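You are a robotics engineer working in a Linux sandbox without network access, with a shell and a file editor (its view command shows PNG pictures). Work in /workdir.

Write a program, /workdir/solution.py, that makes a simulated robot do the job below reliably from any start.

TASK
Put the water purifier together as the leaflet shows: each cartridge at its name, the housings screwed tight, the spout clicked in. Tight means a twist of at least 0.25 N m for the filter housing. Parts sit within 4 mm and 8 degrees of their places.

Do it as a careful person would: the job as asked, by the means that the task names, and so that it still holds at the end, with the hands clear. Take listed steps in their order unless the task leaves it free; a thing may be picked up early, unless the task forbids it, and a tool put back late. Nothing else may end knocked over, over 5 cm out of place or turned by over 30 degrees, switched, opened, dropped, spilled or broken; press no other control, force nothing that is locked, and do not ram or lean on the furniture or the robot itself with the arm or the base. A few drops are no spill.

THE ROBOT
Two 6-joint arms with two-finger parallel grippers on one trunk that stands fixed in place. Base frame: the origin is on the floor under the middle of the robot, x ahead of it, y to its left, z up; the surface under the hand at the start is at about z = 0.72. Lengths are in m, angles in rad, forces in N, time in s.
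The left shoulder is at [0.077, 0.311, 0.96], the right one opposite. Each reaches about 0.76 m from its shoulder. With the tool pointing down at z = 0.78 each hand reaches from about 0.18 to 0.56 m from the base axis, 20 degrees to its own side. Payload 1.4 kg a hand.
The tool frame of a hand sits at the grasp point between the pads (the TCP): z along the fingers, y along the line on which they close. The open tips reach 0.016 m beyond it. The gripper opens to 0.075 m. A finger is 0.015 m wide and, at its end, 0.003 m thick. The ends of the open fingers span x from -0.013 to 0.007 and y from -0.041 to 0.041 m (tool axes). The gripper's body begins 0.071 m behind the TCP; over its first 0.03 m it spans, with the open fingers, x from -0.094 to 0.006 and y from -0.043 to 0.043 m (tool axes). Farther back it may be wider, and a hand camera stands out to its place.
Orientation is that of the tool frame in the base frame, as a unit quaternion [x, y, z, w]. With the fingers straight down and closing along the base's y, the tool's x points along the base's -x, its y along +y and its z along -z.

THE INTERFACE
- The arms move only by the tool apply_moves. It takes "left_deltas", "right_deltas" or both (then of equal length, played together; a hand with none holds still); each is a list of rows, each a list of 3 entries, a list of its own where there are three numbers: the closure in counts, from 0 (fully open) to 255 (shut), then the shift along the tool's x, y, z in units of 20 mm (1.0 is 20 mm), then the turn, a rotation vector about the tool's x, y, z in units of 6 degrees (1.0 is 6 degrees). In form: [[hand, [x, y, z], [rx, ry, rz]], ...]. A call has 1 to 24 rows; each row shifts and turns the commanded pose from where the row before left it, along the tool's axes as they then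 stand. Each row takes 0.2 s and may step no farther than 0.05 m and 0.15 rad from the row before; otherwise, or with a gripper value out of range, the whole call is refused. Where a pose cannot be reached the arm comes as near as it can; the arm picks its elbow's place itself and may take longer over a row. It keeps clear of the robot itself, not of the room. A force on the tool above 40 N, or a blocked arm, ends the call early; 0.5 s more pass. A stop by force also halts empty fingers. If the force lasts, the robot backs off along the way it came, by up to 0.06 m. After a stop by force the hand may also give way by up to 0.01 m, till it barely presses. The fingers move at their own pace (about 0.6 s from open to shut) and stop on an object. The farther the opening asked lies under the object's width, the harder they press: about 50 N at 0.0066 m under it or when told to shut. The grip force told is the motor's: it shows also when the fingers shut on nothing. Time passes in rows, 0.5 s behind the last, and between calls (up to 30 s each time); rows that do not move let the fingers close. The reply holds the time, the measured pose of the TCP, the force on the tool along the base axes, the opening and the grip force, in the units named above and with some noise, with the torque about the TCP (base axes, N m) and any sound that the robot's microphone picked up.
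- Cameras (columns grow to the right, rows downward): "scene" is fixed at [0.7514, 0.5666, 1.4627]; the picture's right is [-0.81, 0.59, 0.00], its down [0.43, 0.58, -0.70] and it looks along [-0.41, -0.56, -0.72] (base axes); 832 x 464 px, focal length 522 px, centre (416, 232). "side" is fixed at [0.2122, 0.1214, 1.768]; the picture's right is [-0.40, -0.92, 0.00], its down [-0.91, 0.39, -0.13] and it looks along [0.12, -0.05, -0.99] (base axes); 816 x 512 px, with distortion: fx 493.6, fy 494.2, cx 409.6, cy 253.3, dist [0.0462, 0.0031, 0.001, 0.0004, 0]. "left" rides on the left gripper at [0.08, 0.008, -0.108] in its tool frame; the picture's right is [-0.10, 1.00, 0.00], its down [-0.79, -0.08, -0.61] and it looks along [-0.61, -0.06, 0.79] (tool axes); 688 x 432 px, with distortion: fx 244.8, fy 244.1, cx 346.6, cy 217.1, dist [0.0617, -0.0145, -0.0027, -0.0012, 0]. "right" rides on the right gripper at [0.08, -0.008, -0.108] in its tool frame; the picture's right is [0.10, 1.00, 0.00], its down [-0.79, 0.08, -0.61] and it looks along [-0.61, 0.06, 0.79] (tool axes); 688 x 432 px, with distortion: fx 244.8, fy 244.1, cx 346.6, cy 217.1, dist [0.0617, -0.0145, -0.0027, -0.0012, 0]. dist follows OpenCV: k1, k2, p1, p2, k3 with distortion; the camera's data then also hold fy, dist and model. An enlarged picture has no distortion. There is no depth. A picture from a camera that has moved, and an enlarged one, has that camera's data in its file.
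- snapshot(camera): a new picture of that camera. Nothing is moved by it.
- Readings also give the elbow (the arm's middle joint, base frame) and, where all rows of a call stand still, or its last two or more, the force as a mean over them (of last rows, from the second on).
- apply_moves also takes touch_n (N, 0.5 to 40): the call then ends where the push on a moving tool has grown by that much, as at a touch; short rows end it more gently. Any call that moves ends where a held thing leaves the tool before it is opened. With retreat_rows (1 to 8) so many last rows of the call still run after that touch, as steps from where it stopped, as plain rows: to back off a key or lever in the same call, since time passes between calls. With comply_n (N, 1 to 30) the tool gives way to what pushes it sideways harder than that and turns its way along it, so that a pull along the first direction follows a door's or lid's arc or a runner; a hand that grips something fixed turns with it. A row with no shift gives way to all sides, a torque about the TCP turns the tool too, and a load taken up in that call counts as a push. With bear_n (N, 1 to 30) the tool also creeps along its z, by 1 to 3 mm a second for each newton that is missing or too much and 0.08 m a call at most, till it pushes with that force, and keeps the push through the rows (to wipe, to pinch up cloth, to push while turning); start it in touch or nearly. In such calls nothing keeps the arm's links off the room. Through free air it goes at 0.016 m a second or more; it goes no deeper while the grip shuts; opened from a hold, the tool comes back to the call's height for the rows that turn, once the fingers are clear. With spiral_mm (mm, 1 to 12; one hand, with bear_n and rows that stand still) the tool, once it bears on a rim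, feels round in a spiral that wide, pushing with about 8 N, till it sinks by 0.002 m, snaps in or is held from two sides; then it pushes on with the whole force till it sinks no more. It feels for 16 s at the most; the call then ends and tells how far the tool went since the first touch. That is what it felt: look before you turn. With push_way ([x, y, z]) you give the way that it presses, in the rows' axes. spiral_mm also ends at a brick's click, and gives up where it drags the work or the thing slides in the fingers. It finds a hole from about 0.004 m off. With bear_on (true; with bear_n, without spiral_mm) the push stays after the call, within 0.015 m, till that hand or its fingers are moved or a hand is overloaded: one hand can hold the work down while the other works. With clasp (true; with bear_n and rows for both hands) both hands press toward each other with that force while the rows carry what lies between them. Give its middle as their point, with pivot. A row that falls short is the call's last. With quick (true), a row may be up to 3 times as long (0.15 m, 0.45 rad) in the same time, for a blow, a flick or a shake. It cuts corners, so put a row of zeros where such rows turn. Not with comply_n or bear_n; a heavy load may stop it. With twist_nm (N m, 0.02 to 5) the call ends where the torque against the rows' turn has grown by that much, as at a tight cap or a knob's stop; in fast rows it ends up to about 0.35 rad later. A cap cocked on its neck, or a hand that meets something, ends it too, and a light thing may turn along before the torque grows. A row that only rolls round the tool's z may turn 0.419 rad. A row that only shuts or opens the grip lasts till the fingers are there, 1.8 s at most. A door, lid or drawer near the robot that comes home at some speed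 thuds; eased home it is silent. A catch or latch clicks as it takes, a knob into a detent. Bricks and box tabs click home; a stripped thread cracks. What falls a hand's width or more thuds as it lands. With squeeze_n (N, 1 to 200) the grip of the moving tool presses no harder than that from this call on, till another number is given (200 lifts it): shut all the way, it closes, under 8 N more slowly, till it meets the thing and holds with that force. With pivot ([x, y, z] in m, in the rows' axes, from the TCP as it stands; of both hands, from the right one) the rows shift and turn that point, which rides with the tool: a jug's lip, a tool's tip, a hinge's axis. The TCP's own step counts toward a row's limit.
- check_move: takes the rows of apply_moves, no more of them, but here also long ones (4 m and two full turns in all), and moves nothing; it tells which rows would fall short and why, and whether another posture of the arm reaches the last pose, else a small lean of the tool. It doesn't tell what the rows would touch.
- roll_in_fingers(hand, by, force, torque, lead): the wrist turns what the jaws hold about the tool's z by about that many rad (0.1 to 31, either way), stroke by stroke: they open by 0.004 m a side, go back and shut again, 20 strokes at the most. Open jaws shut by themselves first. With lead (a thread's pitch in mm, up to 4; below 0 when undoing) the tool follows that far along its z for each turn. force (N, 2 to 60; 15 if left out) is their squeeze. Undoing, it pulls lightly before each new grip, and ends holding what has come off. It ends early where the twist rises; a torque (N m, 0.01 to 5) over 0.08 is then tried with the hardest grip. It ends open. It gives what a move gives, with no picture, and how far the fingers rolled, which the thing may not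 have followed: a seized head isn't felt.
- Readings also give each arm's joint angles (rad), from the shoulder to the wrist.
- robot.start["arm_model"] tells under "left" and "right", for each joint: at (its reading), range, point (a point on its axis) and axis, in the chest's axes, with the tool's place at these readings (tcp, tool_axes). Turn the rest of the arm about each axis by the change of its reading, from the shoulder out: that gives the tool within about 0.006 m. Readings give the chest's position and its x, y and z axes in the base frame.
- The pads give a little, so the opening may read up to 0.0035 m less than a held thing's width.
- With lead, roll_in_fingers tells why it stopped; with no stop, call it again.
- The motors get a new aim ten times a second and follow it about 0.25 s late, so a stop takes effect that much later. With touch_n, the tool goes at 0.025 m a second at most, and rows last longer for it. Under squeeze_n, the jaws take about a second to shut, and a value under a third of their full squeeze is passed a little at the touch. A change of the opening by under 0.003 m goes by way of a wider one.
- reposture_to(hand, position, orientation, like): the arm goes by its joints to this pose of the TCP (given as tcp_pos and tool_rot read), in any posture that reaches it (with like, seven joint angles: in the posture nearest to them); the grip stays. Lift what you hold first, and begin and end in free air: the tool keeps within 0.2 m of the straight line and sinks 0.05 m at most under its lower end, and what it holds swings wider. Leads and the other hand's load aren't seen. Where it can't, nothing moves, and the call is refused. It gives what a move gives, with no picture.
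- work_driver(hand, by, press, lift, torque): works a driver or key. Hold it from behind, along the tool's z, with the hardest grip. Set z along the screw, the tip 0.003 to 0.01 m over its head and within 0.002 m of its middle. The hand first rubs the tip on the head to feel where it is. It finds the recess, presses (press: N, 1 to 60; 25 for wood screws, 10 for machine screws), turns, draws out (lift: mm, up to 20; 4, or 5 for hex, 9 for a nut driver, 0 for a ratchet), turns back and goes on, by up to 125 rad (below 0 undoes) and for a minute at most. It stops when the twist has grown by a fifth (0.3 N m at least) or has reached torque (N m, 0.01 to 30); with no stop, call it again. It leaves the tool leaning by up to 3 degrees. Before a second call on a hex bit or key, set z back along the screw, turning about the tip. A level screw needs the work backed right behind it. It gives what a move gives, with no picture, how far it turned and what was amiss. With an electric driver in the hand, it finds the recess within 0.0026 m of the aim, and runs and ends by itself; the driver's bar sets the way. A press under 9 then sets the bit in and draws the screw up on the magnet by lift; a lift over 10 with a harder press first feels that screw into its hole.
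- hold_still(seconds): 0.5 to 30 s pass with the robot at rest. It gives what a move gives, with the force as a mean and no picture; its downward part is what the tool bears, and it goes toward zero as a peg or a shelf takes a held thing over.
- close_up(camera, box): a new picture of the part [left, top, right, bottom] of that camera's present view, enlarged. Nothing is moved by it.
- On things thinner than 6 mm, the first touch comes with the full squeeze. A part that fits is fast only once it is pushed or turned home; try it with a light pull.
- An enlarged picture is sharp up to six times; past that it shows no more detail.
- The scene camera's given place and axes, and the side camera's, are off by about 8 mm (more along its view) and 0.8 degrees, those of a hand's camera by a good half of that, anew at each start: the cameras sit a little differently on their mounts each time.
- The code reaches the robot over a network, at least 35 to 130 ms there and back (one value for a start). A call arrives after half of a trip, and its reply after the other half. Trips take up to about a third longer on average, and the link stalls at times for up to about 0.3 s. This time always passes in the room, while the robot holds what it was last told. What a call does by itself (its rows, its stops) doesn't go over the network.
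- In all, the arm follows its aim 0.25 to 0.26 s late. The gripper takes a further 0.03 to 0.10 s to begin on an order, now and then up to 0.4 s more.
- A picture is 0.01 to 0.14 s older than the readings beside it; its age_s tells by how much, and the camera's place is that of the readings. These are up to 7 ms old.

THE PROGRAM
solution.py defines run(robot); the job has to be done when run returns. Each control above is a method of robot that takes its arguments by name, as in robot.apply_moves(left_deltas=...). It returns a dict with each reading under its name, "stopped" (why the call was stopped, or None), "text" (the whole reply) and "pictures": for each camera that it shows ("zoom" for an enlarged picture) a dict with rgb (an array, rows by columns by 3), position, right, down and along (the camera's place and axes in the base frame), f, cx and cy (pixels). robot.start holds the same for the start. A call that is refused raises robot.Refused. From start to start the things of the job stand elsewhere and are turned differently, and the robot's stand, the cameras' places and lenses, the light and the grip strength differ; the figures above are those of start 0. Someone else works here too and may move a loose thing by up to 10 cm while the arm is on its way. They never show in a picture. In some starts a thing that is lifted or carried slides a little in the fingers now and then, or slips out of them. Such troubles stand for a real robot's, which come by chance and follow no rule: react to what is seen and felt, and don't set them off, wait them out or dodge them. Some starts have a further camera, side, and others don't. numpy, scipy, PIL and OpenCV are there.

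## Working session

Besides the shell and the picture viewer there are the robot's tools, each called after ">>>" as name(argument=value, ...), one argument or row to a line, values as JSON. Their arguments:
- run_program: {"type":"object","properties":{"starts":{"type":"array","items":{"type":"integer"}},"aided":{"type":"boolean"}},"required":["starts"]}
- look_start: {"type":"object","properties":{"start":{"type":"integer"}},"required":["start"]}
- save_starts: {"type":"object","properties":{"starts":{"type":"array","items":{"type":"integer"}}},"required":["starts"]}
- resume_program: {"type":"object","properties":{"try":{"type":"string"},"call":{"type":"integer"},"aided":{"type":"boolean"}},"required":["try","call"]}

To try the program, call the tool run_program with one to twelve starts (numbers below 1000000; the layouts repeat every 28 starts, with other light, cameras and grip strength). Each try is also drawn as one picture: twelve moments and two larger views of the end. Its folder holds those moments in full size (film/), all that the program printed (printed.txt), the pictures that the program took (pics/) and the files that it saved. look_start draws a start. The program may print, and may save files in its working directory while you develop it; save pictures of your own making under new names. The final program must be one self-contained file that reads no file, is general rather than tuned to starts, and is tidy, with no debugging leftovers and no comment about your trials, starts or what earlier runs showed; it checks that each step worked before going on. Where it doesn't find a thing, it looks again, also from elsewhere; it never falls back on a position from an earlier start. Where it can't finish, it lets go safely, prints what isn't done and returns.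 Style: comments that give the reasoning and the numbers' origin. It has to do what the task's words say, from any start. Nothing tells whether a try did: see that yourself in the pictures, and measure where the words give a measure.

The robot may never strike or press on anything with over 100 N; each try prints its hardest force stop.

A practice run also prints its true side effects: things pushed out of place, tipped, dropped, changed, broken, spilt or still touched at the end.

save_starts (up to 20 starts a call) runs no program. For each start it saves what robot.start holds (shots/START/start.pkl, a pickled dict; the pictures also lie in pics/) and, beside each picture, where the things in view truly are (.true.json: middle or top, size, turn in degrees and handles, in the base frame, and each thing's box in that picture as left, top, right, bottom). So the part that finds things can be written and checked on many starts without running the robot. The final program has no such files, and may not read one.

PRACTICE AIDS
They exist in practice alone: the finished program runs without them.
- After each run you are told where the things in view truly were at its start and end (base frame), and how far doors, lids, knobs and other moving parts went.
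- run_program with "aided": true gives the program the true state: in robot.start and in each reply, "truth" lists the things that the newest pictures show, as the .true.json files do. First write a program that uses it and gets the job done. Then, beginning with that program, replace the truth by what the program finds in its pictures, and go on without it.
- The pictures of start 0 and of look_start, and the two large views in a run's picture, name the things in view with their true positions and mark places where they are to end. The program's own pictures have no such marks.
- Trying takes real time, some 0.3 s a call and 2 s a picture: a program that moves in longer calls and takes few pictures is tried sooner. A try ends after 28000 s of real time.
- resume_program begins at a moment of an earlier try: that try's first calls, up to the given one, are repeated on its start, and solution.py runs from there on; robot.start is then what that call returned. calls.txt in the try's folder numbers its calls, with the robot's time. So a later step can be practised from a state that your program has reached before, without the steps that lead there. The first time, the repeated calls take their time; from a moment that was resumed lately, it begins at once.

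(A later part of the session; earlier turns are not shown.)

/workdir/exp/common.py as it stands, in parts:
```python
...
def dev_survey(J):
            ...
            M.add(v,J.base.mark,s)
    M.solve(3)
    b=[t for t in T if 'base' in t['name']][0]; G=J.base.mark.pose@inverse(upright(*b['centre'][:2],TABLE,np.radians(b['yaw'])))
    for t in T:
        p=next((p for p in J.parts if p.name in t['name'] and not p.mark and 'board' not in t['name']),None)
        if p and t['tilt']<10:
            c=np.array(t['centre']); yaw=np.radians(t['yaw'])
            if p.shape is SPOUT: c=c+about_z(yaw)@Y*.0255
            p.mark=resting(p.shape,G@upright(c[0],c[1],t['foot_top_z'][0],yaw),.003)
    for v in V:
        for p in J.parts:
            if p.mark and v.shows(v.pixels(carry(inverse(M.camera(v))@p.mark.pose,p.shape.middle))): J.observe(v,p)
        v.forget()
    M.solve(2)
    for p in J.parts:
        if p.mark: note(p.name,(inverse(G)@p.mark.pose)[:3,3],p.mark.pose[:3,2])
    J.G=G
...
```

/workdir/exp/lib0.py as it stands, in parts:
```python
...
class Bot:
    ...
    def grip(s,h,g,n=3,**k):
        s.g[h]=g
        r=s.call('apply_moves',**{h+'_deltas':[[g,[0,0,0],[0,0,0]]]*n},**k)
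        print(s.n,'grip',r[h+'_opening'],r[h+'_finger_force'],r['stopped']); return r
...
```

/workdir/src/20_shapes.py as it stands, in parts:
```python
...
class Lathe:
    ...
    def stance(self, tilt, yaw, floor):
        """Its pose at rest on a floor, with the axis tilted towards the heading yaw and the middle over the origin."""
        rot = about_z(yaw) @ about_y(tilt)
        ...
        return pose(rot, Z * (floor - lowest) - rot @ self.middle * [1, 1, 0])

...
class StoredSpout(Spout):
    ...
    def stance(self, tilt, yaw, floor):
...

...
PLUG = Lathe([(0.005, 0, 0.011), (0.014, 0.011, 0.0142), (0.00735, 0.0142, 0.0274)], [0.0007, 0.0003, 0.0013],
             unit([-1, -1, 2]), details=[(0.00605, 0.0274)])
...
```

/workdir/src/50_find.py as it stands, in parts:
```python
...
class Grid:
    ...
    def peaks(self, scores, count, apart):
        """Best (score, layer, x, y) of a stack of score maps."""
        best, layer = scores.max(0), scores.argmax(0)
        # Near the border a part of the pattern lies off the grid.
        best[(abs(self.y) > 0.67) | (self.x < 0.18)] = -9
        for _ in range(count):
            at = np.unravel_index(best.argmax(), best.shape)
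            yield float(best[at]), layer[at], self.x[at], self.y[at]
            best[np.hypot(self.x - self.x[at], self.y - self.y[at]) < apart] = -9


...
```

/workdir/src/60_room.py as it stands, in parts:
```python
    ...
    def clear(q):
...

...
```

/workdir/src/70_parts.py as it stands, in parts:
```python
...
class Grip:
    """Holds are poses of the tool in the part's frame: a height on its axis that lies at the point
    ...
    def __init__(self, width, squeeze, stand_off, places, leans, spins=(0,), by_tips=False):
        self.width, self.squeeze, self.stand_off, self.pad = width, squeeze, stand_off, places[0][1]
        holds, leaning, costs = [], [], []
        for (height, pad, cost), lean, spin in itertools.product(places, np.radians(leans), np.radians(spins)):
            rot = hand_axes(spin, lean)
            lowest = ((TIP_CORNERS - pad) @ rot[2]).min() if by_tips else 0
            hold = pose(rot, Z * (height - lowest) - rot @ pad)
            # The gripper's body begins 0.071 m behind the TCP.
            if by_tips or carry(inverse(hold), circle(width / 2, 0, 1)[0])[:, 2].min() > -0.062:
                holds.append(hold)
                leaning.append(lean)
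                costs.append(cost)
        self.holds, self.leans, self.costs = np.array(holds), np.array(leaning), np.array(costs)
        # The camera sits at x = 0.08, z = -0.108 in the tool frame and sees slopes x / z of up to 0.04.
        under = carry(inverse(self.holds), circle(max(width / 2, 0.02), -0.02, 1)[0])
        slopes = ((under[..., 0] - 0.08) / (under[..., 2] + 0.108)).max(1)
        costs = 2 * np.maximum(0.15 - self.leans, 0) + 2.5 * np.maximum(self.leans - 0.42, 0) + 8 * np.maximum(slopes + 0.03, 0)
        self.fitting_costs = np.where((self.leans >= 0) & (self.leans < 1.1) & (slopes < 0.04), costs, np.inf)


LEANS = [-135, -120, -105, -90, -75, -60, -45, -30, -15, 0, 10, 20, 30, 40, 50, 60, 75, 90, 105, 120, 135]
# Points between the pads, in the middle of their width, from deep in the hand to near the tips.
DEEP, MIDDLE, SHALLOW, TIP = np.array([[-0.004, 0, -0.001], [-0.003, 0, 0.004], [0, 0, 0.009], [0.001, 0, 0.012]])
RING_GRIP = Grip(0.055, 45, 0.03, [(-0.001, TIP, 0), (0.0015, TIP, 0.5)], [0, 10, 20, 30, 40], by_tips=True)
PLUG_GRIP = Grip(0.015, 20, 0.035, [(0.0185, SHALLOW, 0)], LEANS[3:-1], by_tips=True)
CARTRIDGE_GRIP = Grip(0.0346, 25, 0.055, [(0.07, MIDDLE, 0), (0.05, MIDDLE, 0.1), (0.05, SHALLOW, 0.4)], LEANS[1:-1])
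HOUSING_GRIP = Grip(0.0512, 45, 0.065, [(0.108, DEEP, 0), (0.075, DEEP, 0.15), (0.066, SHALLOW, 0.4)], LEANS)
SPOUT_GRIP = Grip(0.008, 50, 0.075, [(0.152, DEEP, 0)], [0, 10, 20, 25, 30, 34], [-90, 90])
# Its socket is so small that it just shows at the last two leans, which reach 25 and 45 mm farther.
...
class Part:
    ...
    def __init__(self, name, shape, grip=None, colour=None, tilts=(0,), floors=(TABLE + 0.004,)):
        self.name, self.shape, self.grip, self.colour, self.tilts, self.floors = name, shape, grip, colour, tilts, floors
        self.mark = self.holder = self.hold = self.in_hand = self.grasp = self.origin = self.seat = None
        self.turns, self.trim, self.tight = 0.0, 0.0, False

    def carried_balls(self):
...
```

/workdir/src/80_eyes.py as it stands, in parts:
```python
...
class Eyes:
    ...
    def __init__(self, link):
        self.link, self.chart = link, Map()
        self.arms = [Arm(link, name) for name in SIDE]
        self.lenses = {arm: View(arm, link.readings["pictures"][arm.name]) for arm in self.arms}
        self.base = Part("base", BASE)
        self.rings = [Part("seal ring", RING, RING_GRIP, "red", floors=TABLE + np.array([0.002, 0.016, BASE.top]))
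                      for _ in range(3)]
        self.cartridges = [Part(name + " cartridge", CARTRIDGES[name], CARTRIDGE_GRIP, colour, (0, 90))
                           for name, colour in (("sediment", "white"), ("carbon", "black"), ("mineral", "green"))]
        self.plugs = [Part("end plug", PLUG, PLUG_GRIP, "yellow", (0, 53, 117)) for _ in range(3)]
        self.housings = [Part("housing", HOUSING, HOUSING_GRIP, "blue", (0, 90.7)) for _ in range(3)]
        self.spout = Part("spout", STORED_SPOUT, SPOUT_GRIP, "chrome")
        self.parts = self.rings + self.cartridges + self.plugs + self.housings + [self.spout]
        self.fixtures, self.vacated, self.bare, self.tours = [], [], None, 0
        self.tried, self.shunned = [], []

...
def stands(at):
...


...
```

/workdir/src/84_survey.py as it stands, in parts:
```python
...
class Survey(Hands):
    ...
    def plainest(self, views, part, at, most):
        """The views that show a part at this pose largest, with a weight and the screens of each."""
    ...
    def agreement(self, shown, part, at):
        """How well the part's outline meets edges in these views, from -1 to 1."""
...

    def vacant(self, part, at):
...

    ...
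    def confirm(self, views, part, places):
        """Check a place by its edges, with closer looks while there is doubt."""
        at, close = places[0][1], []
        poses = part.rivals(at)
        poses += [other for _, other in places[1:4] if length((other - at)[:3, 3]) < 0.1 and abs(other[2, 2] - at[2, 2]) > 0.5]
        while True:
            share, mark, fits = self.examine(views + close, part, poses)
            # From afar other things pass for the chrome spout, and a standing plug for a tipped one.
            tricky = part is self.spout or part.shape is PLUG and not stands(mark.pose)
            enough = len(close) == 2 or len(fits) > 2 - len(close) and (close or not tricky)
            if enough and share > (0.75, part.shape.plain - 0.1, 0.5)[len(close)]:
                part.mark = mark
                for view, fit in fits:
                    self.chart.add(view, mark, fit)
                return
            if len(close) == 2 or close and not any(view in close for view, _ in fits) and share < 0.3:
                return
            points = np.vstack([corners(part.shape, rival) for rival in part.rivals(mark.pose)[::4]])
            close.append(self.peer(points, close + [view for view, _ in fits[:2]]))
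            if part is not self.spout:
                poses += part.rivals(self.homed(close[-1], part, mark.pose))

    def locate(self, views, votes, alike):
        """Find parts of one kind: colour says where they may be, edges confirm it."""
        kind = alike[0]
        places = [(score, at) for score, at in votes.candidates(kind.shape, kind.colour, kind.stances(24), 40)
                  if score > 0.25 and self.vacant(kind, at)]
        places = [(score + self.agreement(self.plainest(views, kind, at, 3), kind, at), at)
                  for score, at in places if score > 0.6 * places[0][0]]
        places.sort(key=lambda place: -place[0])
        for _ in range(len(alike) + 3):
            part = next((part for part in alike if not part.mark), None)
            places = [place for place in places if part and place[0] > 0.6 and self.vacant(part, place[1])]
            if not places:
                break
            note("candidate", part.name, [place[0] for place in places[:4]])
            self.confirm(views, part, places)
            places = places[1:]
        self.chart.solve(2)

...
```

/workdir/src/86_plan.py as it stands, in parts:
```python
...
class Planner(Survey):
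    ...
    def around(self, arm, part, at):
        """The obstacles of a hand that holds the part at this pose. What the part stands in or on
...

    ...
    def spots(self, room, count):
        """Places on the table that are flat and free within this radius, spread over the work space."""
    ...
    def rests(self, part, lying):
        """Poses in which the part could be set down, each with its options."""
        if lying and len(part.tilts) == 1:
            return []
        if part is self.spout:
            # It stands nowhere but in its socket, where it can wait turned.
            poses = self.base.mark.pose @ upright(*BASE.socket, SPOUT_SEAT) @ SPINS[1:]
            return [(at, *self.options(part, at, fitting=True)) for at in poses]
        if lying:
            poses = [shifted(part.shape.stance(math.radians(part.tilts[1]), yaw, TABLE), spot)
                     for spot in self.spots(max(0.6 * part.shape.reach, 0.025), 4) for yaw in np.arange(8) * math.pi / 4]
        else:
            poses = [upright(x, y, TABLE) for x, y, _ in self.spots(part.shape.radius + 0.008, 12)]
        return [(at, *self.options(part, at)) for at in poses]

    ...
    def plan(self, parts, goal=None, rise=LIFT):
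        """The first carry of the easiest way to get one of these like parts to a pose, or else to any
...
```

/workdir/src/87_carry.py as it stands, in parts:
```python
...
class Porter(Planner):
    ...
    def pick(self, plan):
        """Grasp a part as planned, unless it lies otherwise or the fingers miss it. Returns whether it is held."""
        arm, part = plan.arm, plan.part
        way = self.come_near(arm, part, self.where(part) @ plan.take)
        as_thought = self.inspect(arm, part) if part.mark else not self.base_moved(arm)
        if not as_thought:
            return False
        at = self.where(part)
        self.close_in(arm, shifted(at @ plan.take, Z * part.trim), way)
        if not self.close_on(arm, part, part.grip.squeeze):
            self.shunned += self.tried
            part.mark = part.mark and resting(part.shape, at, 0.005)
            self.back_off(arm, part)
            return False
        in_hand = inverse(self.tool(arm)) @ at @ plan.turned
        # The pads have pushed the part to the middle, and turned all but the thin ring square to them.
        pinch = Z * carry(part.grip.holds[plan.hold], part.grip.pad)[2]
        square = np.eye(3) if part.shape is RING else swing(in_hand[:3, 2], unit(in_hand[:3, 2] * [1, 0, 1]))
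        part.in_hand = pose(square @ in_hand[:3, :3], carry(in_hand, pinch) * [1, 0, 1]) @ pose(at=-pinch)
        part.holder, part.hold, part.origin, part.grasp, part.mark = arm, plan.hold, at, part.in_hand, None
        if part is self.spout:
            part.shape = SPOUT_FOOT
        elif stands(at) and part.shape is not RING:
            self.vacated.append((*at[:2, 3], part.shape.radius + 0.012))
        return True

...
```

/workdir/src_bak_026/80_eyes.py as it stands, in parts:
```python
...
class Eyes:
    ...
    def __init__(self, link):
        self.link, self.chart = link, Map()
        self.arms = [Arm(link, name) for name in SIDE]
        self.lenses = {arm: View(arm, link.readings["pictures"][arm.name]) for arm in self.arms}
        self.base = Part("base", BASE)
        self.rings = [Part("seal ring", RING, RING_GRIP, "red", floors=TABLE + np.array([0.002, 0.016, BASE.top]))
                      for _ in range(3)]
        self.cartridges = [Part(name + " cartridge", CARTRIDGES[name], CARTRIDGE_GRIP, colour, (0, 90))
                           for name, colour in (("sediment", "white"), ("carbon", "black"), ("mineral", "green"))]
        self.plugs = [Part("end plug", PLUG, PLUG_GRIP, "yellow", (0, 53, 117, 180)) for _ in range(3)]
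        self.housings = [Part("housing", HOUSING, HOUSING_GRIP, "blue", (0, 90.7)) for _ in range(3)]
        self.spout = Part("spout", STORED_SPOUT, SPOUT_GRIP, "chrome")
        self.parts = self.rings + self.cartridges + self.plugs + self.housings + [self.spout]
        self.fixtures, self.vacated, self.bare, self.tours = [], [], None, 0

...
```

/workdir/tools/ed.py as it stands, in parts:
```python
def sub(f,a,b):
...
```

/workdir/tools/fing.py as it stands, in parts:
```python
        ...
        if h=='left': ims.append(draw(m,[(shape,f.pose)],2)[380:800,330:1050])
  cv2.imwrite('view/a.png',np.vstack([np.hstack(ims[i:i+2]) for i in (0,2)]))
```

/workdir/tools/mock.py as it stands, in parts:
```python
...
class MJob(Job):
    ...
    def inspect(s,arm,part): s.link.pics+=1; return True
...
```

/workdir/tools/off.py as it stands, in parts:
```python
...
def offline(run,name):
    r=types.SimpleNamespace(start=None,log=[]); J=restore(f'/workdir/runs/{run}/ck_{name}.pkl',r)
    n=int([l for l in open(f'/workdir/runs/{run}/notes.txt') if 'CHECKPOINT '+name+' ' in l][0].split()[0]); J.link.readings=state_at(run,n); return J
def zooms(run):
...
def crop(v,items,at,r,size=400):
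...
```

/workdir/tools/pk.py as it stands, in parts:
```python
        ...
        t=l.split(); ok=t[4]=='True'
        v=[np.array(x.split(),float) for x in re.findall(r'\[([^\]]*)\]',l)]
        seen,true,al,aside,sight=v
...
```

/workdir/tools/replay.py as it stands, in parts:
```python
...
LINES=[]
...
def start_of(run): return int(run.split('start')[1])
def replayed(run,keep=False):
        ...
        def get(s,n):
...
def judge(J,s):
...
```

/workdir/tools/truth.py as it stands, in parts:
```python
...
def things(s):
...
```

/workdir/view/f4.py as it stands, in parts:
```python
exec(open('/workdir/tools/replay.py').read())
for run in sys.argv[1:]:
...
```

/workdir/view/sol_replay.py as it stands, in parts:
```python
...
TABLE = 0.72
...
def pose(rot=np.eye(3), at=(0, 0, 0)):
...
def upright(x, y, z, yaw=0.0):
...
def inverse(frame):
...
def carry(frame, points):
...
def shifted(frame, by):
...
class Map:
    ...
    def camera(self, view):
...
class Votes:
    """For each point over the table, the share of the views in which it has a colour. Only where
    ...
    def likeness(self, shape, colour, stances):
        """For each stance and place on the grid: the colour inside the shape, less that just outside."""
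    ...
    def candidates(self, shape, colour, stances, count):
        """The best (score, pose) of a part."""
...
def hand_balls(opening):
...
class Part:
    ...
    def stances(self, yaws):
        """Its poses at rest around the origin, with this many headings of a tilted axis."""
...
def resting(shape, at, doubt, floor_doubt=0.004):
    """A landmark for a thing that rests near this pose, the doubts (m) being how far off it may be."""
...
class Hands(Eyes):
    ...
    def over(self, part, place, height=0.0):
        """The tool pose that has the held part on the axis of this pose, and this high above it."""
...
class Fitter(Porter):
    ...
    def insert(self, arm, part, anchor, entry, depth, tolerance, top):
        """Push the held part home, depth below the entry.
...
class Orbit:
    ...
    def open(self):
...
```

```bash
cd /workdir; export OMP_NUM_THREADS=1; cat src/60_room.py; grep -n "def block" -A8 src/20_shapes.py | head -12; cat > tools/rp.py <<'E'
exec(open('/workdir/tools/replay.py').read())
for run in [a for a in sys.argv[1:] if a[0]!='-']:
    LINES.clear(); t=time.time(); J=replayed(run)
    print(run,judge(J,start_of(run)),'peers',sum(l.startswith('PEER') for l in LINES),'tours',J.tours,round(time.time()-t))
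    for a in sys.argv[1:]:
        if a[0]=='-': print('\n'.join(l[:170] for l in LINES if a[1:] in l or 'tour' in l))
E
python3 tools/rp.py 035_start14 -sediment & python3 tools/rp.py 035_start17 -housing; wait
```

```text
# ---------------------------------------------------------------- keeping clear
# The arm and what it holds are balls (x, y, z, radius); the room is made of blocks.

# y is how far a finger's outer face lies from its pad.
FINGER_BALLS = np.array([[0.002, 0.003, 0.0115, 0.0042], [-0.002, 0.004, 0.004, 0.008], [-0.005, 0.007, -0.008, 0.011],
                         [-0.006, 0.014, -0.026, 0.012], [-0.025, 0.012, -0.026, 0.012], [-0.008, 0.028, -0.05, 0.016],
                         [-0.035, 0.028, -0.05, 0.016], [-0.066, 0.03, -0.064, 0.022]])
BODY_BALLS = np.array([[x, y * way, z, radius] for way in (-1, 1) for x, y, z, radius in (
    (-0.018, 0.022, -0.09, 0.026), (-0.07, 0.022, -0.09, 0.026), (-0.044, 0.032, -0.112, 0.034))]
    + [[-0.044, 0, -0.166, 0.038], [0.04, 0, -0.125, 0.022], [0.083, 0, -0.113, 0.024]])
WHOLE_HAND = np.array([[-0.02, 0, -0.03, 0.065], [-0.005, 0, -0.11, 0.1]])

# The robot's own platform, column and shoulders, with the margin at which check_move objects.
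TRUNK = [block(upright(0, 0, 0), 0.172, 0.42, 0.5, 0.88), block(upright(0, 0, 0), 0.095, 0.14, 0.5, 1.6)] + [
    block(upright(0.06, 0.3 * side, 0), 0, 0, 0.5, 1.025, 0.065) for side in SIDE.values()]


def hand_balls(opening):
    fingers = FINGER_BALLS.copy()
    fingers[:, 1] += opening / 2 - fingers[:, 3]
    return np.vstack([np.stack([fingers, fingers * [1, -1, 1, 1]], 1).reshape(-1, 4), BODY_BALLS])


def moved_balls(frame, balls):
    return np.column_stack([carry(frame, balls[:, :3]), balls[:, 3]])


def arm_balls(side, q, on_tool, chart=None):
    """Centres and radii of the balls on the tool, then of the forearm and the wrist's yaw motor, for a
    stack of joint readings: where the chart has them, or else where the motors say."""
    tool, origins, axes = forward(side, q + chart.errors[side][OFFSETS] if chart else q)
    elbow, cuff, wrist = origins[..., 2:3, :], origins[..., 3:4, :], origins[..., 4:5, :]
    links = np.concatenate([cuff + np.linspace(0, 0.8, 5)[:, None] * (elbow - cuff),
                            wrist + 0.063 * side * axes[..., 4:5, :]], -2)
    if chart:
        tool, links = chart.tool(side, q), carry(chart.mount(side), links)
    return np.concatenate([carry(tool, on_tool[:, :3]), links], -2), np.append(on_tool[:, 3], [0.04] * 6)


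def gaps(centres, radii, blocks, most=0.05):
    """Distance of each ball from the nearest block, up to most."""
    points = centres.reshape(-1, 3)
    least = np.full(len(points), most + np.max(radii))
    low, high = points.min(0) - least[0], points.max(0) + least[0]
    for frame, (half_x, half_y, bottom, top, radius) in blocks:
        middle = carry(frame, Z * (bottom + top) / 2)
        extent = np.abs(frame[:3, :3]) @ [half_x + radius, half_y + radius, (top - bottom) / 2]
        if (middle + extent > low).all() and (middle - extent < high).all():
            x, y, z = np.abs((points - middle) @ frame[:3, :3]).T
            out = np.hypot(np.maximum(x - half_x, 0), np.maximum(y - half_y, 0)) - radius
            over = z - (top - bottom) / 2
            apart = np.where((out > 0) & (over > 0), np.hypot(out, over), np.maximum(out, over))
            least = np.minimum(least, apart)
    return np.minimum(least.reshape(centres.shape[:-1]) - radii, most)


def find_way(clearance, start, goal, margin=0.022):
    """Joint vectors that lead from start to goal with the margin kept, except close to both ends.

    Searches a random road map, and checks a road only when it lies on the shortest way.
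    """
    levers = np.array([0.4, 0.4, 0.35, 0.25, 0.2, 0.08])
    ends = np.array([start, goal])
    at_ends = clearance(ends) - 0.003

    def clear(q):
        away = np.linalg.norm((q[:, None] - ends) * levers, axis=2)
        return clearance(q) > np.minimum(margin, (at_ends + 0.15 * away).min(1))

    def passable(a, b):
        return clear(np.linspace(a, b, 3 + int(length((b - a) * levers) / 0.015))).all()

    if passable(start, goal):
        return [goal]
    dice = np.random.default_rng(0)
    for count, scatter in ((120, 0.2), (300, 0.4)):
        share = np.clip(dice.uniform(-0.4, 1.4, (count, 1)), 0, 1)
        # Leaning the shoulder back raises the hand, which is where the room is.
        nodes = start + share * (goal - start) + dice.normal(0, scatter, (count, 6)) - [0, 0.2, 0, 0, 0, 0]
        nodes = np.clip(nodes, LOW + 0.08, HIGH - 0.08)
        nodes = np.vstack([ends, nodes[clear(nodes)]])
        apart = np.linalg.norm((nodes[:, None] - nodes) * levers, axis=2)
        queue, reached = [(apart[0, k] + apart[k, 1], apart[0, k], k, [0]) for k in range(2, len(nodes))], {0}
        heapq.heapify(queue)
        for _ in range(8 * count):
            if not queue:
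                break
            _, gone, node, before = heapq.heappop(queue)
            if node in reached or not passable(nodes[before[-1]], nodes[node]):
                continue
            if passable(nodes[node], goal):
                return list(nodes[before[1:] + [node, 1]])
            reached.add(node)
            for k in np.argsort(apart[node] + apart[1] + 9 * np.isin(np.arange(len(nodes)), [1, *reached]))[:25]:
                # Each further corner counts as 5 cm of way.
                further = gone + apart[node, k] + 0.05
                heapq.heappush(queue, (further + apart[k, 1], further, k, before + [node]))
    raise Trouble("no clear way for the arm")


71:def block(frame, half_x, half_y, bottom, top, radius=0.0):
72-    """An obstacle: a prism on the frame's z axis over an oblong that is widened by the radius."""
73-    return frame, (half_x, half_y, bottom, top, radius)
74-
75-
76-class Lathe:
77-    """A stack of cylinders (radius, bottom, top) with chamfered rims; z = 0 is its foot.
78-
79-    outline is the colour step across its outline; marks are circles (radius, height) drawn on it,
--
91:    def blocks(self, at):
92-        return [block(at, 0, 0, bottom, top, radius) for radius, bottom, top in self.solids]
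035_start17 seal:1/1/0 seal:1/0/0 seal:1/0/0 sedi:2/0/0 carb:1/0/0 mine:2/1/0 end :2/-1/0 end :0/1/0 end :3/0/0 hous:2/0/0 hous:3/0/0 hous:3/-1/1 spou:4/0/0 yaw0 peers 2 tours 1 16
candidate housing (1.42 1.351 0.9877 0.8938)
examine housing ((0.8896 5 0 0)) 5 [ 0.532 -0.28   0.79 ] [0. 0. 1.]
candidate housing (1.351 0.9877 0.8938 0.8296)
examine housing ((0.8438 3 0 0)) 3 [ 0.384 -0.424  0.79 ] [0. 0. 1.]
candidate housing (0.9877 0.8938 0.8249 0.7908)
examine housing ((0.1651 1 91 8) (0.6624 4 91 -172)) 4 [ 0.648 -0.42   0.75 ] [-0.991 -0.131 -0.012]
examine housing ((0.8295 5 91 178) (0.3359 4 91 -2)) 5 [ 0.648 -0.42   0.75 ] [-0.991 -0.131 -0.012]
035_start14 seal:1/0/0 seal:1/0/0 seal:1/-2/0 sedi:929/-28/91!! carb:4/-3/0 mine:2/-1/0 end :1/0/0 end :2/0/0 end :4/-4/-179!! hous:1/1/0 hous:1/0/0 hous:2/0/1 spou:0/-1/0 yaw0 peers 6 tours 2 20
candidate sediment cartridge (0.8707 0.8217 0.7708 0.7707)
examine sediment cartridge ((0 0 90 -15)) 3 [ 0.768 -0.452  0.742] [ 0.924 -0.382  0.   ]
examine sediment cartridge ((0.1039 1 90 -76)) 4 [ 0.768 -0.452  0.742] [ 0.924 -0.382  0.   ]
candidate sediment cartridge (0.8217 0.7708 0.7707 0.7688)
examine sediment cartridge ((0.2296 1 90 83)) 3 [ 0.8   -0.428  0.742] [0.13  0.992 0.   ]
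examine sediment cartridge ((0.3908 3 90 77)) 4 [ 0.8   -0.428  0.742] [0.13  0.992 0.   ]
examine sediment cartridge ((0.6094 4 90 80) (0.3495 3 90 85)) 5 [ 0.8   -0.428  0.742] [0.13  0.992 0.   ]
PEER tour
```

```bash
cd /workdir; export OMP_NUM_THREADS=1; cat > tools/c1.py <<'E'
exec(open('/workdir/tools/replay.py').read())
run=sys.argv[1]; J=replayed(run,True); T=things(start_of(run)%28)
b=[t for t in T if 'base' in t['name']][0]; G=J.base.mark.pose@inverse(upright(*b['centre'][:2],TABLE,np.radians(b['yaw'])))
t=[t for t in T if 'sediment' in t['name']][0]; p=J.cartridges[0]; p.mark=None
at=G@upright(*t['centre'][:2],t['foot_top_z'][0]); views=J.kept[:12]
votes=Votes(views,[J.chart.camera(v) for v in views])
c=votes.candidates(p.shape,'white',p.stances(24),40)
print([ (round(s,2),carry(a,p.shape.middle)[:2].round(2).tolist()) for s,a in c])
L=votes.likeness(p.shape,'white',p.stances(24)[:1])[0]; g=votes.grid; near=np.hypot(g.x-at[0,3],g.y-at[1,3])<0.012
print('true',L[near].max(),J.agreement(J.plainest(views,p,at,3),p,at))
ims=[]
for w,v,sc in J.plainest(views,p,at,6):
    loc=inverse(J.chart.camera(v))@at; m=carry(loc,p.shape.middle)
    a=crop(v,[],m,0.08,220); v2=copy.copy(v); v2.rgb=cv2.resize(v.classes['white'],tuple(v.size))[...,None].repeat(3,2); ims.append(np.vstack([a,crop(v2,[],m,0.08,220)]))
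cv2.imwrite('view/a.png',np.hstack(ims))
E
python3 tools/c1.py 035_start14
```

```text
[(0.54, [0.8, -0.43]), (0.53, [0.4, -0.16]), (0.53, [0.81, -0.19]), (0.53, [0.4, 0.03]), (0.53, [0.8, -0.4]), (0.52, [0.8, -0.46]), (0.52, [0.44, 0.06]), (0.51, [0.4, -0.04]), (0.51, [0.4, -0.09]), (0.5, [0.4, -0.12]), (0.5, [0.81, -0.16]), (0.5, [0.4, -0.0]), (0.49, [0.8, -0.38]), (0.49, [0.81, -0.14]), (0.47, [0.48, 0.03]), (0.47, [0.8, -0.22]), (0.46, [0.81, -0.1]), (0.45, [0.8, -0.49]), (0.44, [0.81, -0.07]), (0.44, [0.48, -0.03]), (0.44, [0.48, 0.0]), (0.44, [0.48, -0.09]), (0.43, [0.45, -0.18]), (0.43, [0.8, -0.35]), (0.43, [0.41, -0.06]), (0.42, [0.8, -0.04]), (0.42, [0.48, -0.06]), (0.42, [0.8, -0.02]), (0.42, [0.48, -0.12]), (0.41, [0.8, -0.26]), (0.41, [0.48, -0.14]), (0.4, [0.8, 0.01]), (0.4, [0.41, -0.18]), (0.4, [0.77, -0.5]), (0.4, [0.77, -0.46]), (0.4, [0.8, 0.04]), (0.39, [0.77, -0.23]), (0.39, [0.77, -0.42]), (0.39, [0.42, -0.13]), (0.39, [0.8, 0.07])]
true 0.3383134 0.8603987201597326
```

View /workdir/view/a.png

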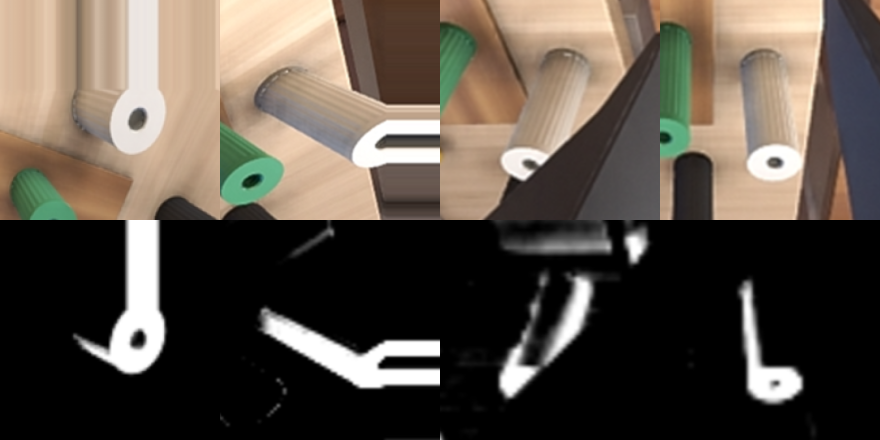

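```bash
cd /workdir; sed -n 76,150p src/20_shapes.py; sed -n 378,392p src/20_shapes.py; grep -n "grip\.width\|grip\.squeeze\|grip\.pad" src/*
```

```text
class Lathe:
    """A stack of cylinders (radius, bottom, top) with chamfered rims; z = 0 is its foot.

    outline is the colour step across its outline; marks are circles (radius, height) drawn on it,
    details those that show only in a close view. plain is the share of its edge points at which a
    good fit finds an edge.
    """

    bore, plain = 0.0, 0.85

    def __init__(self, solids, chamfers, outline, marks=(), details=()):
        self.solids, self.chamfers, self.outline, self.marks, self.details = solids, chamfers, outline, marks, details
        self.radius, self.height = max(solid[0] for solid in solids), solids[-1][2]
        self.middle, self.reach = Z * self.height / 2, math.hypot(self.radius, self.height / 2)

    def blocks(self, at):
        return [block(at, 0, 0, bottom, top, radius) for radius, bottom, top in self.solids]

    def distance(self, eye):
        return length(eye - self.middle)

    def screens(self, at):
        """What hides other things in a picture."""
        return [(at, self.solids, self.bore)]

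    def balls(self):
        inset = min(0.6 * self.radius, self.height / 2)
        heights = np.linspace(inset, self.height - inset, math.ceil(self.height / self.radius))
        return np.array([[0, 0, z, self.radius] for z in heights])

    def stance(self, tilt, yaw, floor):
        """Its pose at rest on a floor, with the axis tilted towards the heading yaw and the middle over the origin."""
        rot = about_z(yaw) @ about_y(tilt)
        lowest = min(z * math.cos(tilt) - radius * math.sin(tilt) for radius, *ends in self.solids for z in ends)
        return pose(rot, Z * (floor - lowest) - rot @ self.middle * [1, 1, 0])

    def probes(self):
        """Points well inside it, and points just outside."""
        inside, outside = [], [[-0.012 * Z, (self.height + 0.012) * Z]]
        for z in np.linspace(0.005, self.height - 0.005, 4):
            radius = next(radius for radius, bottom, top in self.solids if z <= top)
            inside.append(circle(0.6 * radius, z, 1)[0][::3])
            outside.append(circle(radius + 0.011, z, 1)[0][::2])
        return np.vstack(inside), np.vstack(outside)

    def edges(self, eye, spacing):
        parts = []
        for (radius, bottom, top), chamfer in zip(self.solids, self.chamfers):
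            found = [rim(eye, spacing, radius, height, chamfer, up) for height, up in ((bottom, -1), (top, 1))
                     if (radius, height) not in self.marks]
            if top - bottom > 0.005:
                found += [(edge, True) for edge in flanks(eye, radius, bottom + 0.001, top - 0.001, spacing)]
            for edge, grazed in found:
                clear = ~pierces(eye, edge[0] + 0.0012 * edge[2], self.solids, 0, 9)
                parts.append((edge, self.outline, grazed & clear))
        for radius, height in [*self.marks, *self.details * (spacing < CLOSE)]:
            edge = circle(radius, height, spacing)
            off = 0.0003 * edge[2] + Z * 0.0003 * np.sign(height - self.middle[2])
            parts.append((edge, ANY_STEP, ~pierces(eye, edge[0] + off, self.solids, 0, 1)))
        return joined(parts)


class Hoop(Lathe):
    """A seal ring: its bore is part of its outline."""

    def __init__(self, bore, *arguments):
        super().__init__(*arguments)
        self.bore = bore

    def balls(self):
        return np.column_stack([circle(self.bore - 0.003, self.height / 2, 1)[0], [0.008] * 10])

    def probes(self):
        return (circle((self.bore + self.radius) / 2, self.height / 2, 0.01)[0],
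                np.vstack([circle(radius, self.height / 2, 1)[0] for radius in (0.012, 0.04)]))
SPOUT, STORED_SPOUT, SPOUT_FOOT = Spout(), StoredSpout(), Spout(high=0.11)


def cartridge(outline, cap=0.01794, body=0.0174, deep=0.0059, bore=0.0064):
    """Its end caps are glossy and mirror the room, so no colour step is expected at their rims."""
    marks = [(cap, 0), (cap, deep), (cap, 0.1 - deep), (cap, 0.1), (bore, 0), (bore, 0.1)]
    return Lathe([(cap, 0, deep), (body, deep, 0.1 - deep), (cap, 0.1 - deep, 0.1)], [0] * 3, outline, marks)


CARTRIDGES = {"sediment": cartridge(ANY_STEP), "carbon": cartridge(LIGHTER),
              "mineral": cartridge(unit([1, -1, 0]))}


src/80_eyes.py:122:        on_hand, pad = self.chart.on_hand(view), part.grip.pad
src/86_plan.py:27:        on_tool, blocks = hand_balls(part.grip.width + spare), self.around(arm, part, at)
src/87_carry.py:25:        self.go_to_work(arm, shifted(tool, way), part.grip.width + spare)
src/87_carry.py:36:        return abs(arm.opening - part.grip.width + 0.001) < 0.0035
src/87_carry.py:45:        part.trim = np.clip(part.trim + math.copysign(0.0015, arm.opening - part.grip.width), -0.003, 0.003)
src/87_carry.py:46:        arm.set_opening(min(max(arm.opening, part.grip.width) + 0.012, FULL_OPENING))
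src/87_carry.py:120:        if not self.close_on(arm, part, part.grip.squeeze):
src/87_carry.py:127:        pinch = Z * carry(part.grip.holds[plan.hold], part.grip.pad)[2]
src/87_carry.py:144:        arm.set_opening(part.grip.width + 0.011)
src/89_turn.py:44:        self.arm.set_opening(self.part.grip.width + 0.013)
```

```bash
cd /workdir; export OMP_NUM_THREADS=1; python3 - <<'E'
import sys; sys.path.insert(0,'tools')
from ed import *
sub('84_survey.py','''        places = [(score, at) for score, at in votes.candidates(kind.shape, kind.colour, kind.stances(24), 40)
                  if score > 0.25 and self.vacant(kind, at)]
        places = [(score + self.agreement(self.plainest(views, kind, at, 3), kind, at), at)
                  for score, at in places if score > 0.6 * places[0][0]]''','''        places = [(score, at) for score, at in votes.candidates(kind.shape, kind.colour, kind.stances(24), 120)
                  if score > 0.18 and self.vacant(kind, at)]
        # The white cartridge's sides may take on the wood's colour, so weak places get their chance too.
        places = [(score + self.agreement(self.plainest(views, kind, at, 3), kind, at), at)
                  for score, at in places[:40] if score > (0.35 if kind.colour == "white" else 0.5) * places[0][0]]''')
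sub('84_survey.py','part.shape.plain - 0.1, 0.5)[len(close)]','part.shape.plain - 0.1, 0.55)[len(close)]')
sub('50_find.py','(abs(self.y) > 0.67) | (self.x < 0.18)]','(abs(self.y) > 0.67) | (self.x < 0.18) | (self.x > 0.78)]')
sub('70_parts.py','''        self.width, self.squeeze, self.stand_off, self.pad = width, squeeze, stand_off, places[0][1]''','''        self.squeeze, self.stand_off, self.pad = squeeze, stand_off, places[0][1]''')
sub('70_parts.py','''        self.holds, self.leans, self.costs = np.array(holds), np.array(leaning), np.array(costs)
''','''        self.holds, self.leans, self.costs = np.array(holds), np.array(leaning), np.array(costs)
        self.widths = np.full(len(holds), width)
''')
sub('70_parts.py','''(slopes < 0.04), costs, np.inf)

''','''(slopes < 0.04), costs, np.inf)

    def extend(self, other):
        """Add the holds of another grip, which only serve to turn the part over."""
        other.fitting_costs[:] = np.inf
        for name in ("holds", "leans", "costs", "widths", "fitting_costs"):
            setattr(self, name, np.concatenate([getattr(self, name), getattr(other, name)]))

''')
sub('70_parts.py','''LEANS[3:-1], by_tips=True)
''','''LEANS[3:-1], by_tips=True)
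# A plug whose knob is on the table can be taken only across its flange.
PLUG_GRIP.extend(Grip(0.028, 20, 0.035, [(0.0126, SHALLOW, 0.2)], np.outer([-1, 1], range(70, 180, 10)).ravel()))
''')
sub('70_parts.py','''        self.mark = self.holder = self.hold = self.in_hand = self.grasp = self.origin = self.seat = None
        self.turns, self.trim, self.tight = 0.0, 0.0, False
''','''        self.mark = self.holder = self.in_hand = self.grasp = self.origin = self.seat = None
        self.hold, self.turns, self.trim, self.tight = 0, 0.0, 0.0, False

    @property
    def width(self):
        return self.grip.widths[self.hold]
''')
sub('80_eyes.py','(0, 53, 117))','(0, 53, 117, 180))')
sub('86_plan.py','''        on_tool, blocks = hand_balls(part.grip.width + spare), self.around(arm, part, at)
''','''        width = part.grip.widths[0] if stands(at) else part.grip.widths.max()
        on_tool, blocks = hand_balls(width + spare), self.around(arm, part, at)
''')
sub('86_plan.py','''            poses = [shifted(part.shape.stance(math.radians(part.tilts[1]), yaw, TABLE), spot)
                     for spot in self.spots(max(0.6 * part.shape.reach, 0.025), 4) for yaw in np.arange(8) * math.pi / 4]''','''            poses = [shifted(part.shape.stance(math.radians(tilt), yaw, TABLE), spot)
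                     for spot in self.spots(max(0.6 * part.shape.reach, 0.025), 4)
                     for tilt in part.tilts if tilt % 180 for yaw in np.arange(8) * math.pi / 4]''')
s=open('src/87_carry.py').read().replace('part.grip.width','part.width'); open('src/87_carry.py','w').write(s)
s=open('src/89_turn.py').read().replace('part.grip.width','part.width'); open('src/89_turn.py','w').write(s)
sub('87_carry.py','''        arm, part = plan.arm, plan.part
        way =''','''        arm, part = plan.arm, plan.part
        part.hold = plan.hold
        way =''')
sub('87_carry.py','part.holder, part.hold, part.origin, part.grasp, part.mark = arm, plan.hold, at, part.in_hand, None','part.holder, part.origin, part.grasp, part.mark = arm, at, part.in_hand, None')
E
cat tools/mock.py; (python3 tools/rp.py 035_start14 035_start15 035_start16 035_start17 035_start18 035_start19 &  python3 tools/rp.py 035_start20 035_start21 035_start22 035_start23 035_start24 035_start25; wait)
```

```text
exec(open('/workdir/tools/lay.py').read())
import traceback
VERB='-v' in sys.argv
_n=note
LOGS=[]
def note(*a,**k):
    t=' '.join(map(_fmt,a)); LOGS.append(t)
    if VERB: print(t)
class MLink(Link):
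    def __init__(s):
        st=dict(pickle.load(open('/workdir/shots/0/start.pkl','rb'))); super().__init__(types.SimpleNamespace(start=st,log=[])); s.rows=0; s.calls=0; s.turned=0; s.pics=0; s.J=None; s.low=(1,'')
    def put(s,arm,q):
        s.readings[arm.name+'_joint angles']=np.insert(q,2,0); s.readings[arm.name+'_tcp_pos']=forward(arm.side,q)[0][:3,3]
    def call(s,name,**k): s.calls+=1
    def play(s,aims,**o):
        n=max(map(len,aims.values())); s.rows+=n; s.calls+=1+(n-1)//24; s.readings['time_s']=s.rows*.2+s.calls*.7+s.pics*.5
        for arm,own in aims.items():
            q=q0=arm.q; arm.rows(own)
            for a in own:
                lag=(FRICTION_LAG+arm.load_lag(q))*(1.5 if o.get('quick') else 1); q=np.clip(q,a-lag,a+lag)
            arm.aim=own[-1]; s.put(arm,q)
            if arm.closure==255 and s.J.tightening: s.turned-=difference(forward(arm.side,q)[0],forward(arm.side,q0)[0])[2]
            s.readings[arm.name+'_torque']=[0,0,.6 if s.turned>19 and arm.closure==255 else .1]
            s.readings[arm.name+'_opening']=s.width-.001 if arm.closure==255 else .075*(1-arm.closure/255)
            s.heard+='snap'
class V:
    def forget(s): pass
class MJob(Job):
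    tightening=False
    def survey(s):
        s.bare=s.bare0
        for a in s.arms: s.link.put(a,s.chart.joints(a.side,lookout(a.side,*PARKED))); a.aim=a.q
    def picture(s,arm,points=None): s.link.pics+=1; return V()
    def look(s,arm,points,things,widely=False): s.link.pics+=1; return things
    def observe_held(s,v,p): return True
    def find_base(s,v): return True
    def see_heading(s,part): return s.yaw_on_base(part)
    def draw_spout(s,arm,part): s.lift(arm,part,LIFT)
    def inspect(s,arm,part): s.link.pics+=1; return True
    def close_on(s,arm,part,sq): s.link.width=part.grip.width; return super().close_on(arm,part,sq)
    def find_at(s,part,seat,arm=None): s.link.pics+=1; part.mark=resting(part.shape,s.base.mark.pose@seat,.001)
    def tighten(s,seat): s.link.turned=0; s.tightening=True; super().tighten(seat); s.tightening=False
for s in [int(a) for a in sys.argv[1:] if a[0]!='-'] or LAYS:
    L=MLink(); J=load(s,MJob,L); L.J=J; J.bare0=J.bare; J.bare=None; t0=time.process_time(); LOGS.clear()
    try: J.work()
    except Exception: traceback.print_exc()
    print(s,'cpu %.0f time %.0f rows %d calls %d pics %d'%(time.process_time()-t0,L.readings['time_s'],L.rows,L.calls,L.pics),flush=True)
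    if not VERB:
        for t in LOGS:
            if t.startswith(('PLAN spout','TROUBLE','PORCH')): print('   ',t)
        P=[t.split() for t in LOGS if t.startswith('PLAN')]; print('    plans',len(P),'max cost',sorted((float(next(w for w in p if w[0].isdigit())),p[1]) for p in P)[-3:],'brush',[p[-1] for p in P if p[-1]!='0'],'orbits',[t.split()[-1] for t in LOGS if t.startswith('ORBIT')])
035_start20 seal:1/0/0 seal:1/0/0 seal:2/-1/0 sedi:1/0/0 carb:2/-2/0 mine:1/1/0 end :0/0/0 end :0/0/0 end :0/0/0 hous:0/-1/0 hous:1/0/0 hous:0/0/0 spou:1/-1/0 yaw-1 peers 3 tours 1 20
035_start21 seal:1/0/0 seal:1/0/0 seal:1/1/0 sedi:1/0/0 carb:3/1/-1 mine:1/0/0 end :2/2/0 end :2/0/0 end :1/0/121!! hous:1/-1/0 hous:1/0/0 hous:2/-1/0 spou:4/-3/0 yaw1 peers 11 tours 2 31
035_start22 seal:0/1/0 seal:0/1/0 seal:0/0/0 sedi:0/1/0 carb:0/0/0 mine:5/2/0 end :0/1/0 end :0/0/0 end :1/2/0 hous:0/0/0 hous:0/2/0 hous:0/0/0 spou:1/0/0 yaw0 peers 1 tours 1 15
035_start23 seal:1/1/0 seal:1/2/0 seal:1/0/0 sedi:3/1/0 carb:2/-1/0 mine:3/2/0 end :0/0/0 end :2/-1/0 end :3/0/0 hous:2/1/0 hous:1/0/0 hous:0/-2/0 spou:1/0/0 yaw0 peers 2 tours 1 13
035_start24 seal:1/0/1 seal:2/0/0 seal:2/1/1 sedi:2/1/0 carb:2/-3/0 mine:4/1/0 end :1/0/0 end :1/1/1 end :3/0/0 hous:2/0/0 hous:1/-1/0 hous:2/-1/0 spou:5/-1/0 yaw0 peers 4 tours 1 19
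035_start25 seal:1/-1/0 seal:1/0/1 seal:1/1/0 sedi:4/0/0 carb:3/-1/0 mine:3/0/-1 end :1/1/0 end :3/2/0 end :1/2/0 hous:1/0/0 hous:1/-1/0 hous:0/-1/0 spou:0/-1/0 yaw0 peers 3 tours 1 17
035_start14 seal:1/0/0 seal:1/0/0 seal:1/-1/0 sedi:3/-1/0 carb:3/-2/0 mine:3/-1/0 end :0/0/0 end :2/0/0 end :3/-3/-179!! hous:1/1/0 hous:1/0/0 hous:2/0/0 spou:0/0/0 yaw-1 peers 6 tours 2 21
035_start15 seal:0/0/0 seal:0/0/0 seal:1/2/0 sedi:0/0/0 carb:0/-2/0 mine:1/0/0 end :0/0/0 end :0/0/0 end :0/1/0 hous:0/1/0 hous:1/0/0 hous:0/-1/0 spou:3/0/0 yaw0 peers 1 tours 1 13
035_start16 seal:0/0/0 seal:0/0/0 seal:0/1/1 sedi:1/0/0 carb:0/0/0 mine:0/0/0 end :0/0/0 end :0/0/0 end :1/0/0 hous:1/0/0 hous:1/0/0 hous:2/0/0 spou:0/-1/0 yaw0 peers 1 tours 1 13
035_start17 seal:1/1/0 seal:1/0/0 seal:1/0/0 sedi:2/0/0 carb:1/0/0 mine:2/1/0 end :0/1/0 end :2/-1/0 end :3/0/0 hous:2/0/0 hous:3/0/0 hous:3/-1/1 spou:4/0/0 yaw0 peers 2 tours 1 17
035_start18 seal:0/0/0 seal:0/0/1 seal:0/-1/0 sedi:2/0/0 carb:1/-1/0 mine:1/0/0 end :1/-1/0 end :1/-2/0 end :0/-1/0 hous:0/0/0 hous:0/0/0 hous:1/-1/0 spou:2/-2/0 yaw0 peers 9 tours 2 29
035_start19 seal:0/0/0 seal:0/0/0 seal:0/1/0 sedi:1/0/0 carb:1/-1/0 mine:0/0/0 end :0/1/0 end :0/1/0 end :1/-2/0 hous:0/0/0 hous:0/-1/0 hous:0/-2/0 spou:2/-3/0 yaw0 peers 6 tours 1 22
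```

```bash
cd /workdir; export OMP_NUM_THREADS=1; sed -i 's/part.grip.width/part.width/' tools/mock.py; cat tools/lay.py | head -40; cat > tools/c2.py <<'E'
exec(open('/workdir/tools/replay.py').read())
import re
for run in sys.argv[1:]:
    J=replayed(run); N=open(f'/workdir/runs/{run}/notes.txt').read().split('\n'); todo=[]
    for k,l in enumerate(N):
        if 'PLAN end plug' in l:
            ex=[m for m in N[k:k+22] if 'examine end plug' in m]
            if len(ex)>1 and ex[0].split()[0]==ex[1].split()[0]:
                todo.append((int(ex[1].split()[0]),np.array(re.findall(r'\[([^\]]*)\]',ex[1])[0].split(),float)))
    for p in J.parts: p.mark=None
    for n,c in todo[:6]:
        p=J.plugs[0]; p.mark=resting(PLUG,upright(c[0],c[1],c[2]-.0137),.002); v=J.get(n); J.picture=lambda *a:v; LINES.clear(); J.chart.solve=lambda *a:None; J.chart.add=lambda *a:None
        try: J.inspect(v.arm,p); r=round(math.degrees(math.acos(np.clip(p.mark.pose[2,2],-1,1))))
        except Trouble as e: r='lost'
        print(run,n,r,[l.split('plug')[1].split('[')[0] for l in LINES])
E
(python3 tools/c2.py 035_start14 035_start16 035_start17 035_start19 &  python3 tools/c2.py 035_start21 035_start22 035_start23 035_start24 035_start25; wait)
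```

```text
exec(open('/workdir/tools/off.py').read())
import time
def load(s,cls=None,link=None):
    "a job that has surveyed cached layout s; what the replay got wrong is taken from the truth"
    c=pickle.load(open(f'/workdir/view/lay_{s}.pkl','rb')); st=dict(pickle.load(open('/workdir/shots/0/start.pkl','rb')))
    J=(cls or Planner)(link or Link(types.SimpleNamespace(start=st,log=[]))); T=things(s%28)
    J.base.mark=resting(BASE,c['base'],.001); J.fixtures=c['fixtures']; J.bare=c['bare']; J.chart.errors=c['errors']
    b=[t for t in T if 'base' in t['name']][0]; G=c['base']@inverse(upright(*b['centre'][:2],TABLE,np.radians(b['yaw'])))
    used=[]
    for rnd in (0,1):
      for p,at in zip(J.parts,c['parts']):
        if p.mark: continue
        own=[t for t in T if p.name in t['name'] and 'board' not in t['name'] and t not in used]
        if rnd==0:
            if at is None or p is J.spout: continue
            m=carry(inverse(G)@at,p.shape.middle); t=min(own,key=lambda t:length(m-t['centre']))
            if length(m-t['centre'])<.015 and abs(np.degrees(np.arccos(min(1,at[2,2])))-t['tilt'])<10: p.mark=resting(p.shape,at,.002); used.append(t)
        else:
            t=own[0]; used.append(t); yaw=np.radians(t['yaw']); cc=np.array(t['centre'])
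            if p is J.spout: at=shifted(STORED_SPOUT.stance(0,yaw,0),(cc+about_z(yaw)@Y*.0235)*[1,1,0])
            elif t['tilt']<10: at=upright(cc[0],cc[1],t['foot_top_z'][0])
            else: at=shifted(p.shape.stance(np.radians(p.tilts[1]),yaw,TABLE),cc*[1,1,0])
            p.mark=resting(p.shape,G@at,.002)
    return J
LAYS=[0,1,30,3,4,5,6,35,8,9,38,11,40,13]Traceback (most recent call last):
  File "/workdir/tools/c2.py", line 13, in <module>
    try: J.inspect(v.arm,p); r=round(math.degrees(math.acos(np.clip(p.mark.pose[2,2],-1,1))))
         ^^^^^^^^^
AttributeError: 'S' object has no attribute 'inspect'
Traceback (most recent call last):
  File "/workdir/tools/c2.py", line 13, in <module>
    try: J.inspect(v.arm,p); r=round(math.degrees(math.acos(np.clip(p.mark.pose[2,2],-1,1))))
         ^^^^^^^^^
AttributeError: 'S' object has no attribute 'inspect'
```

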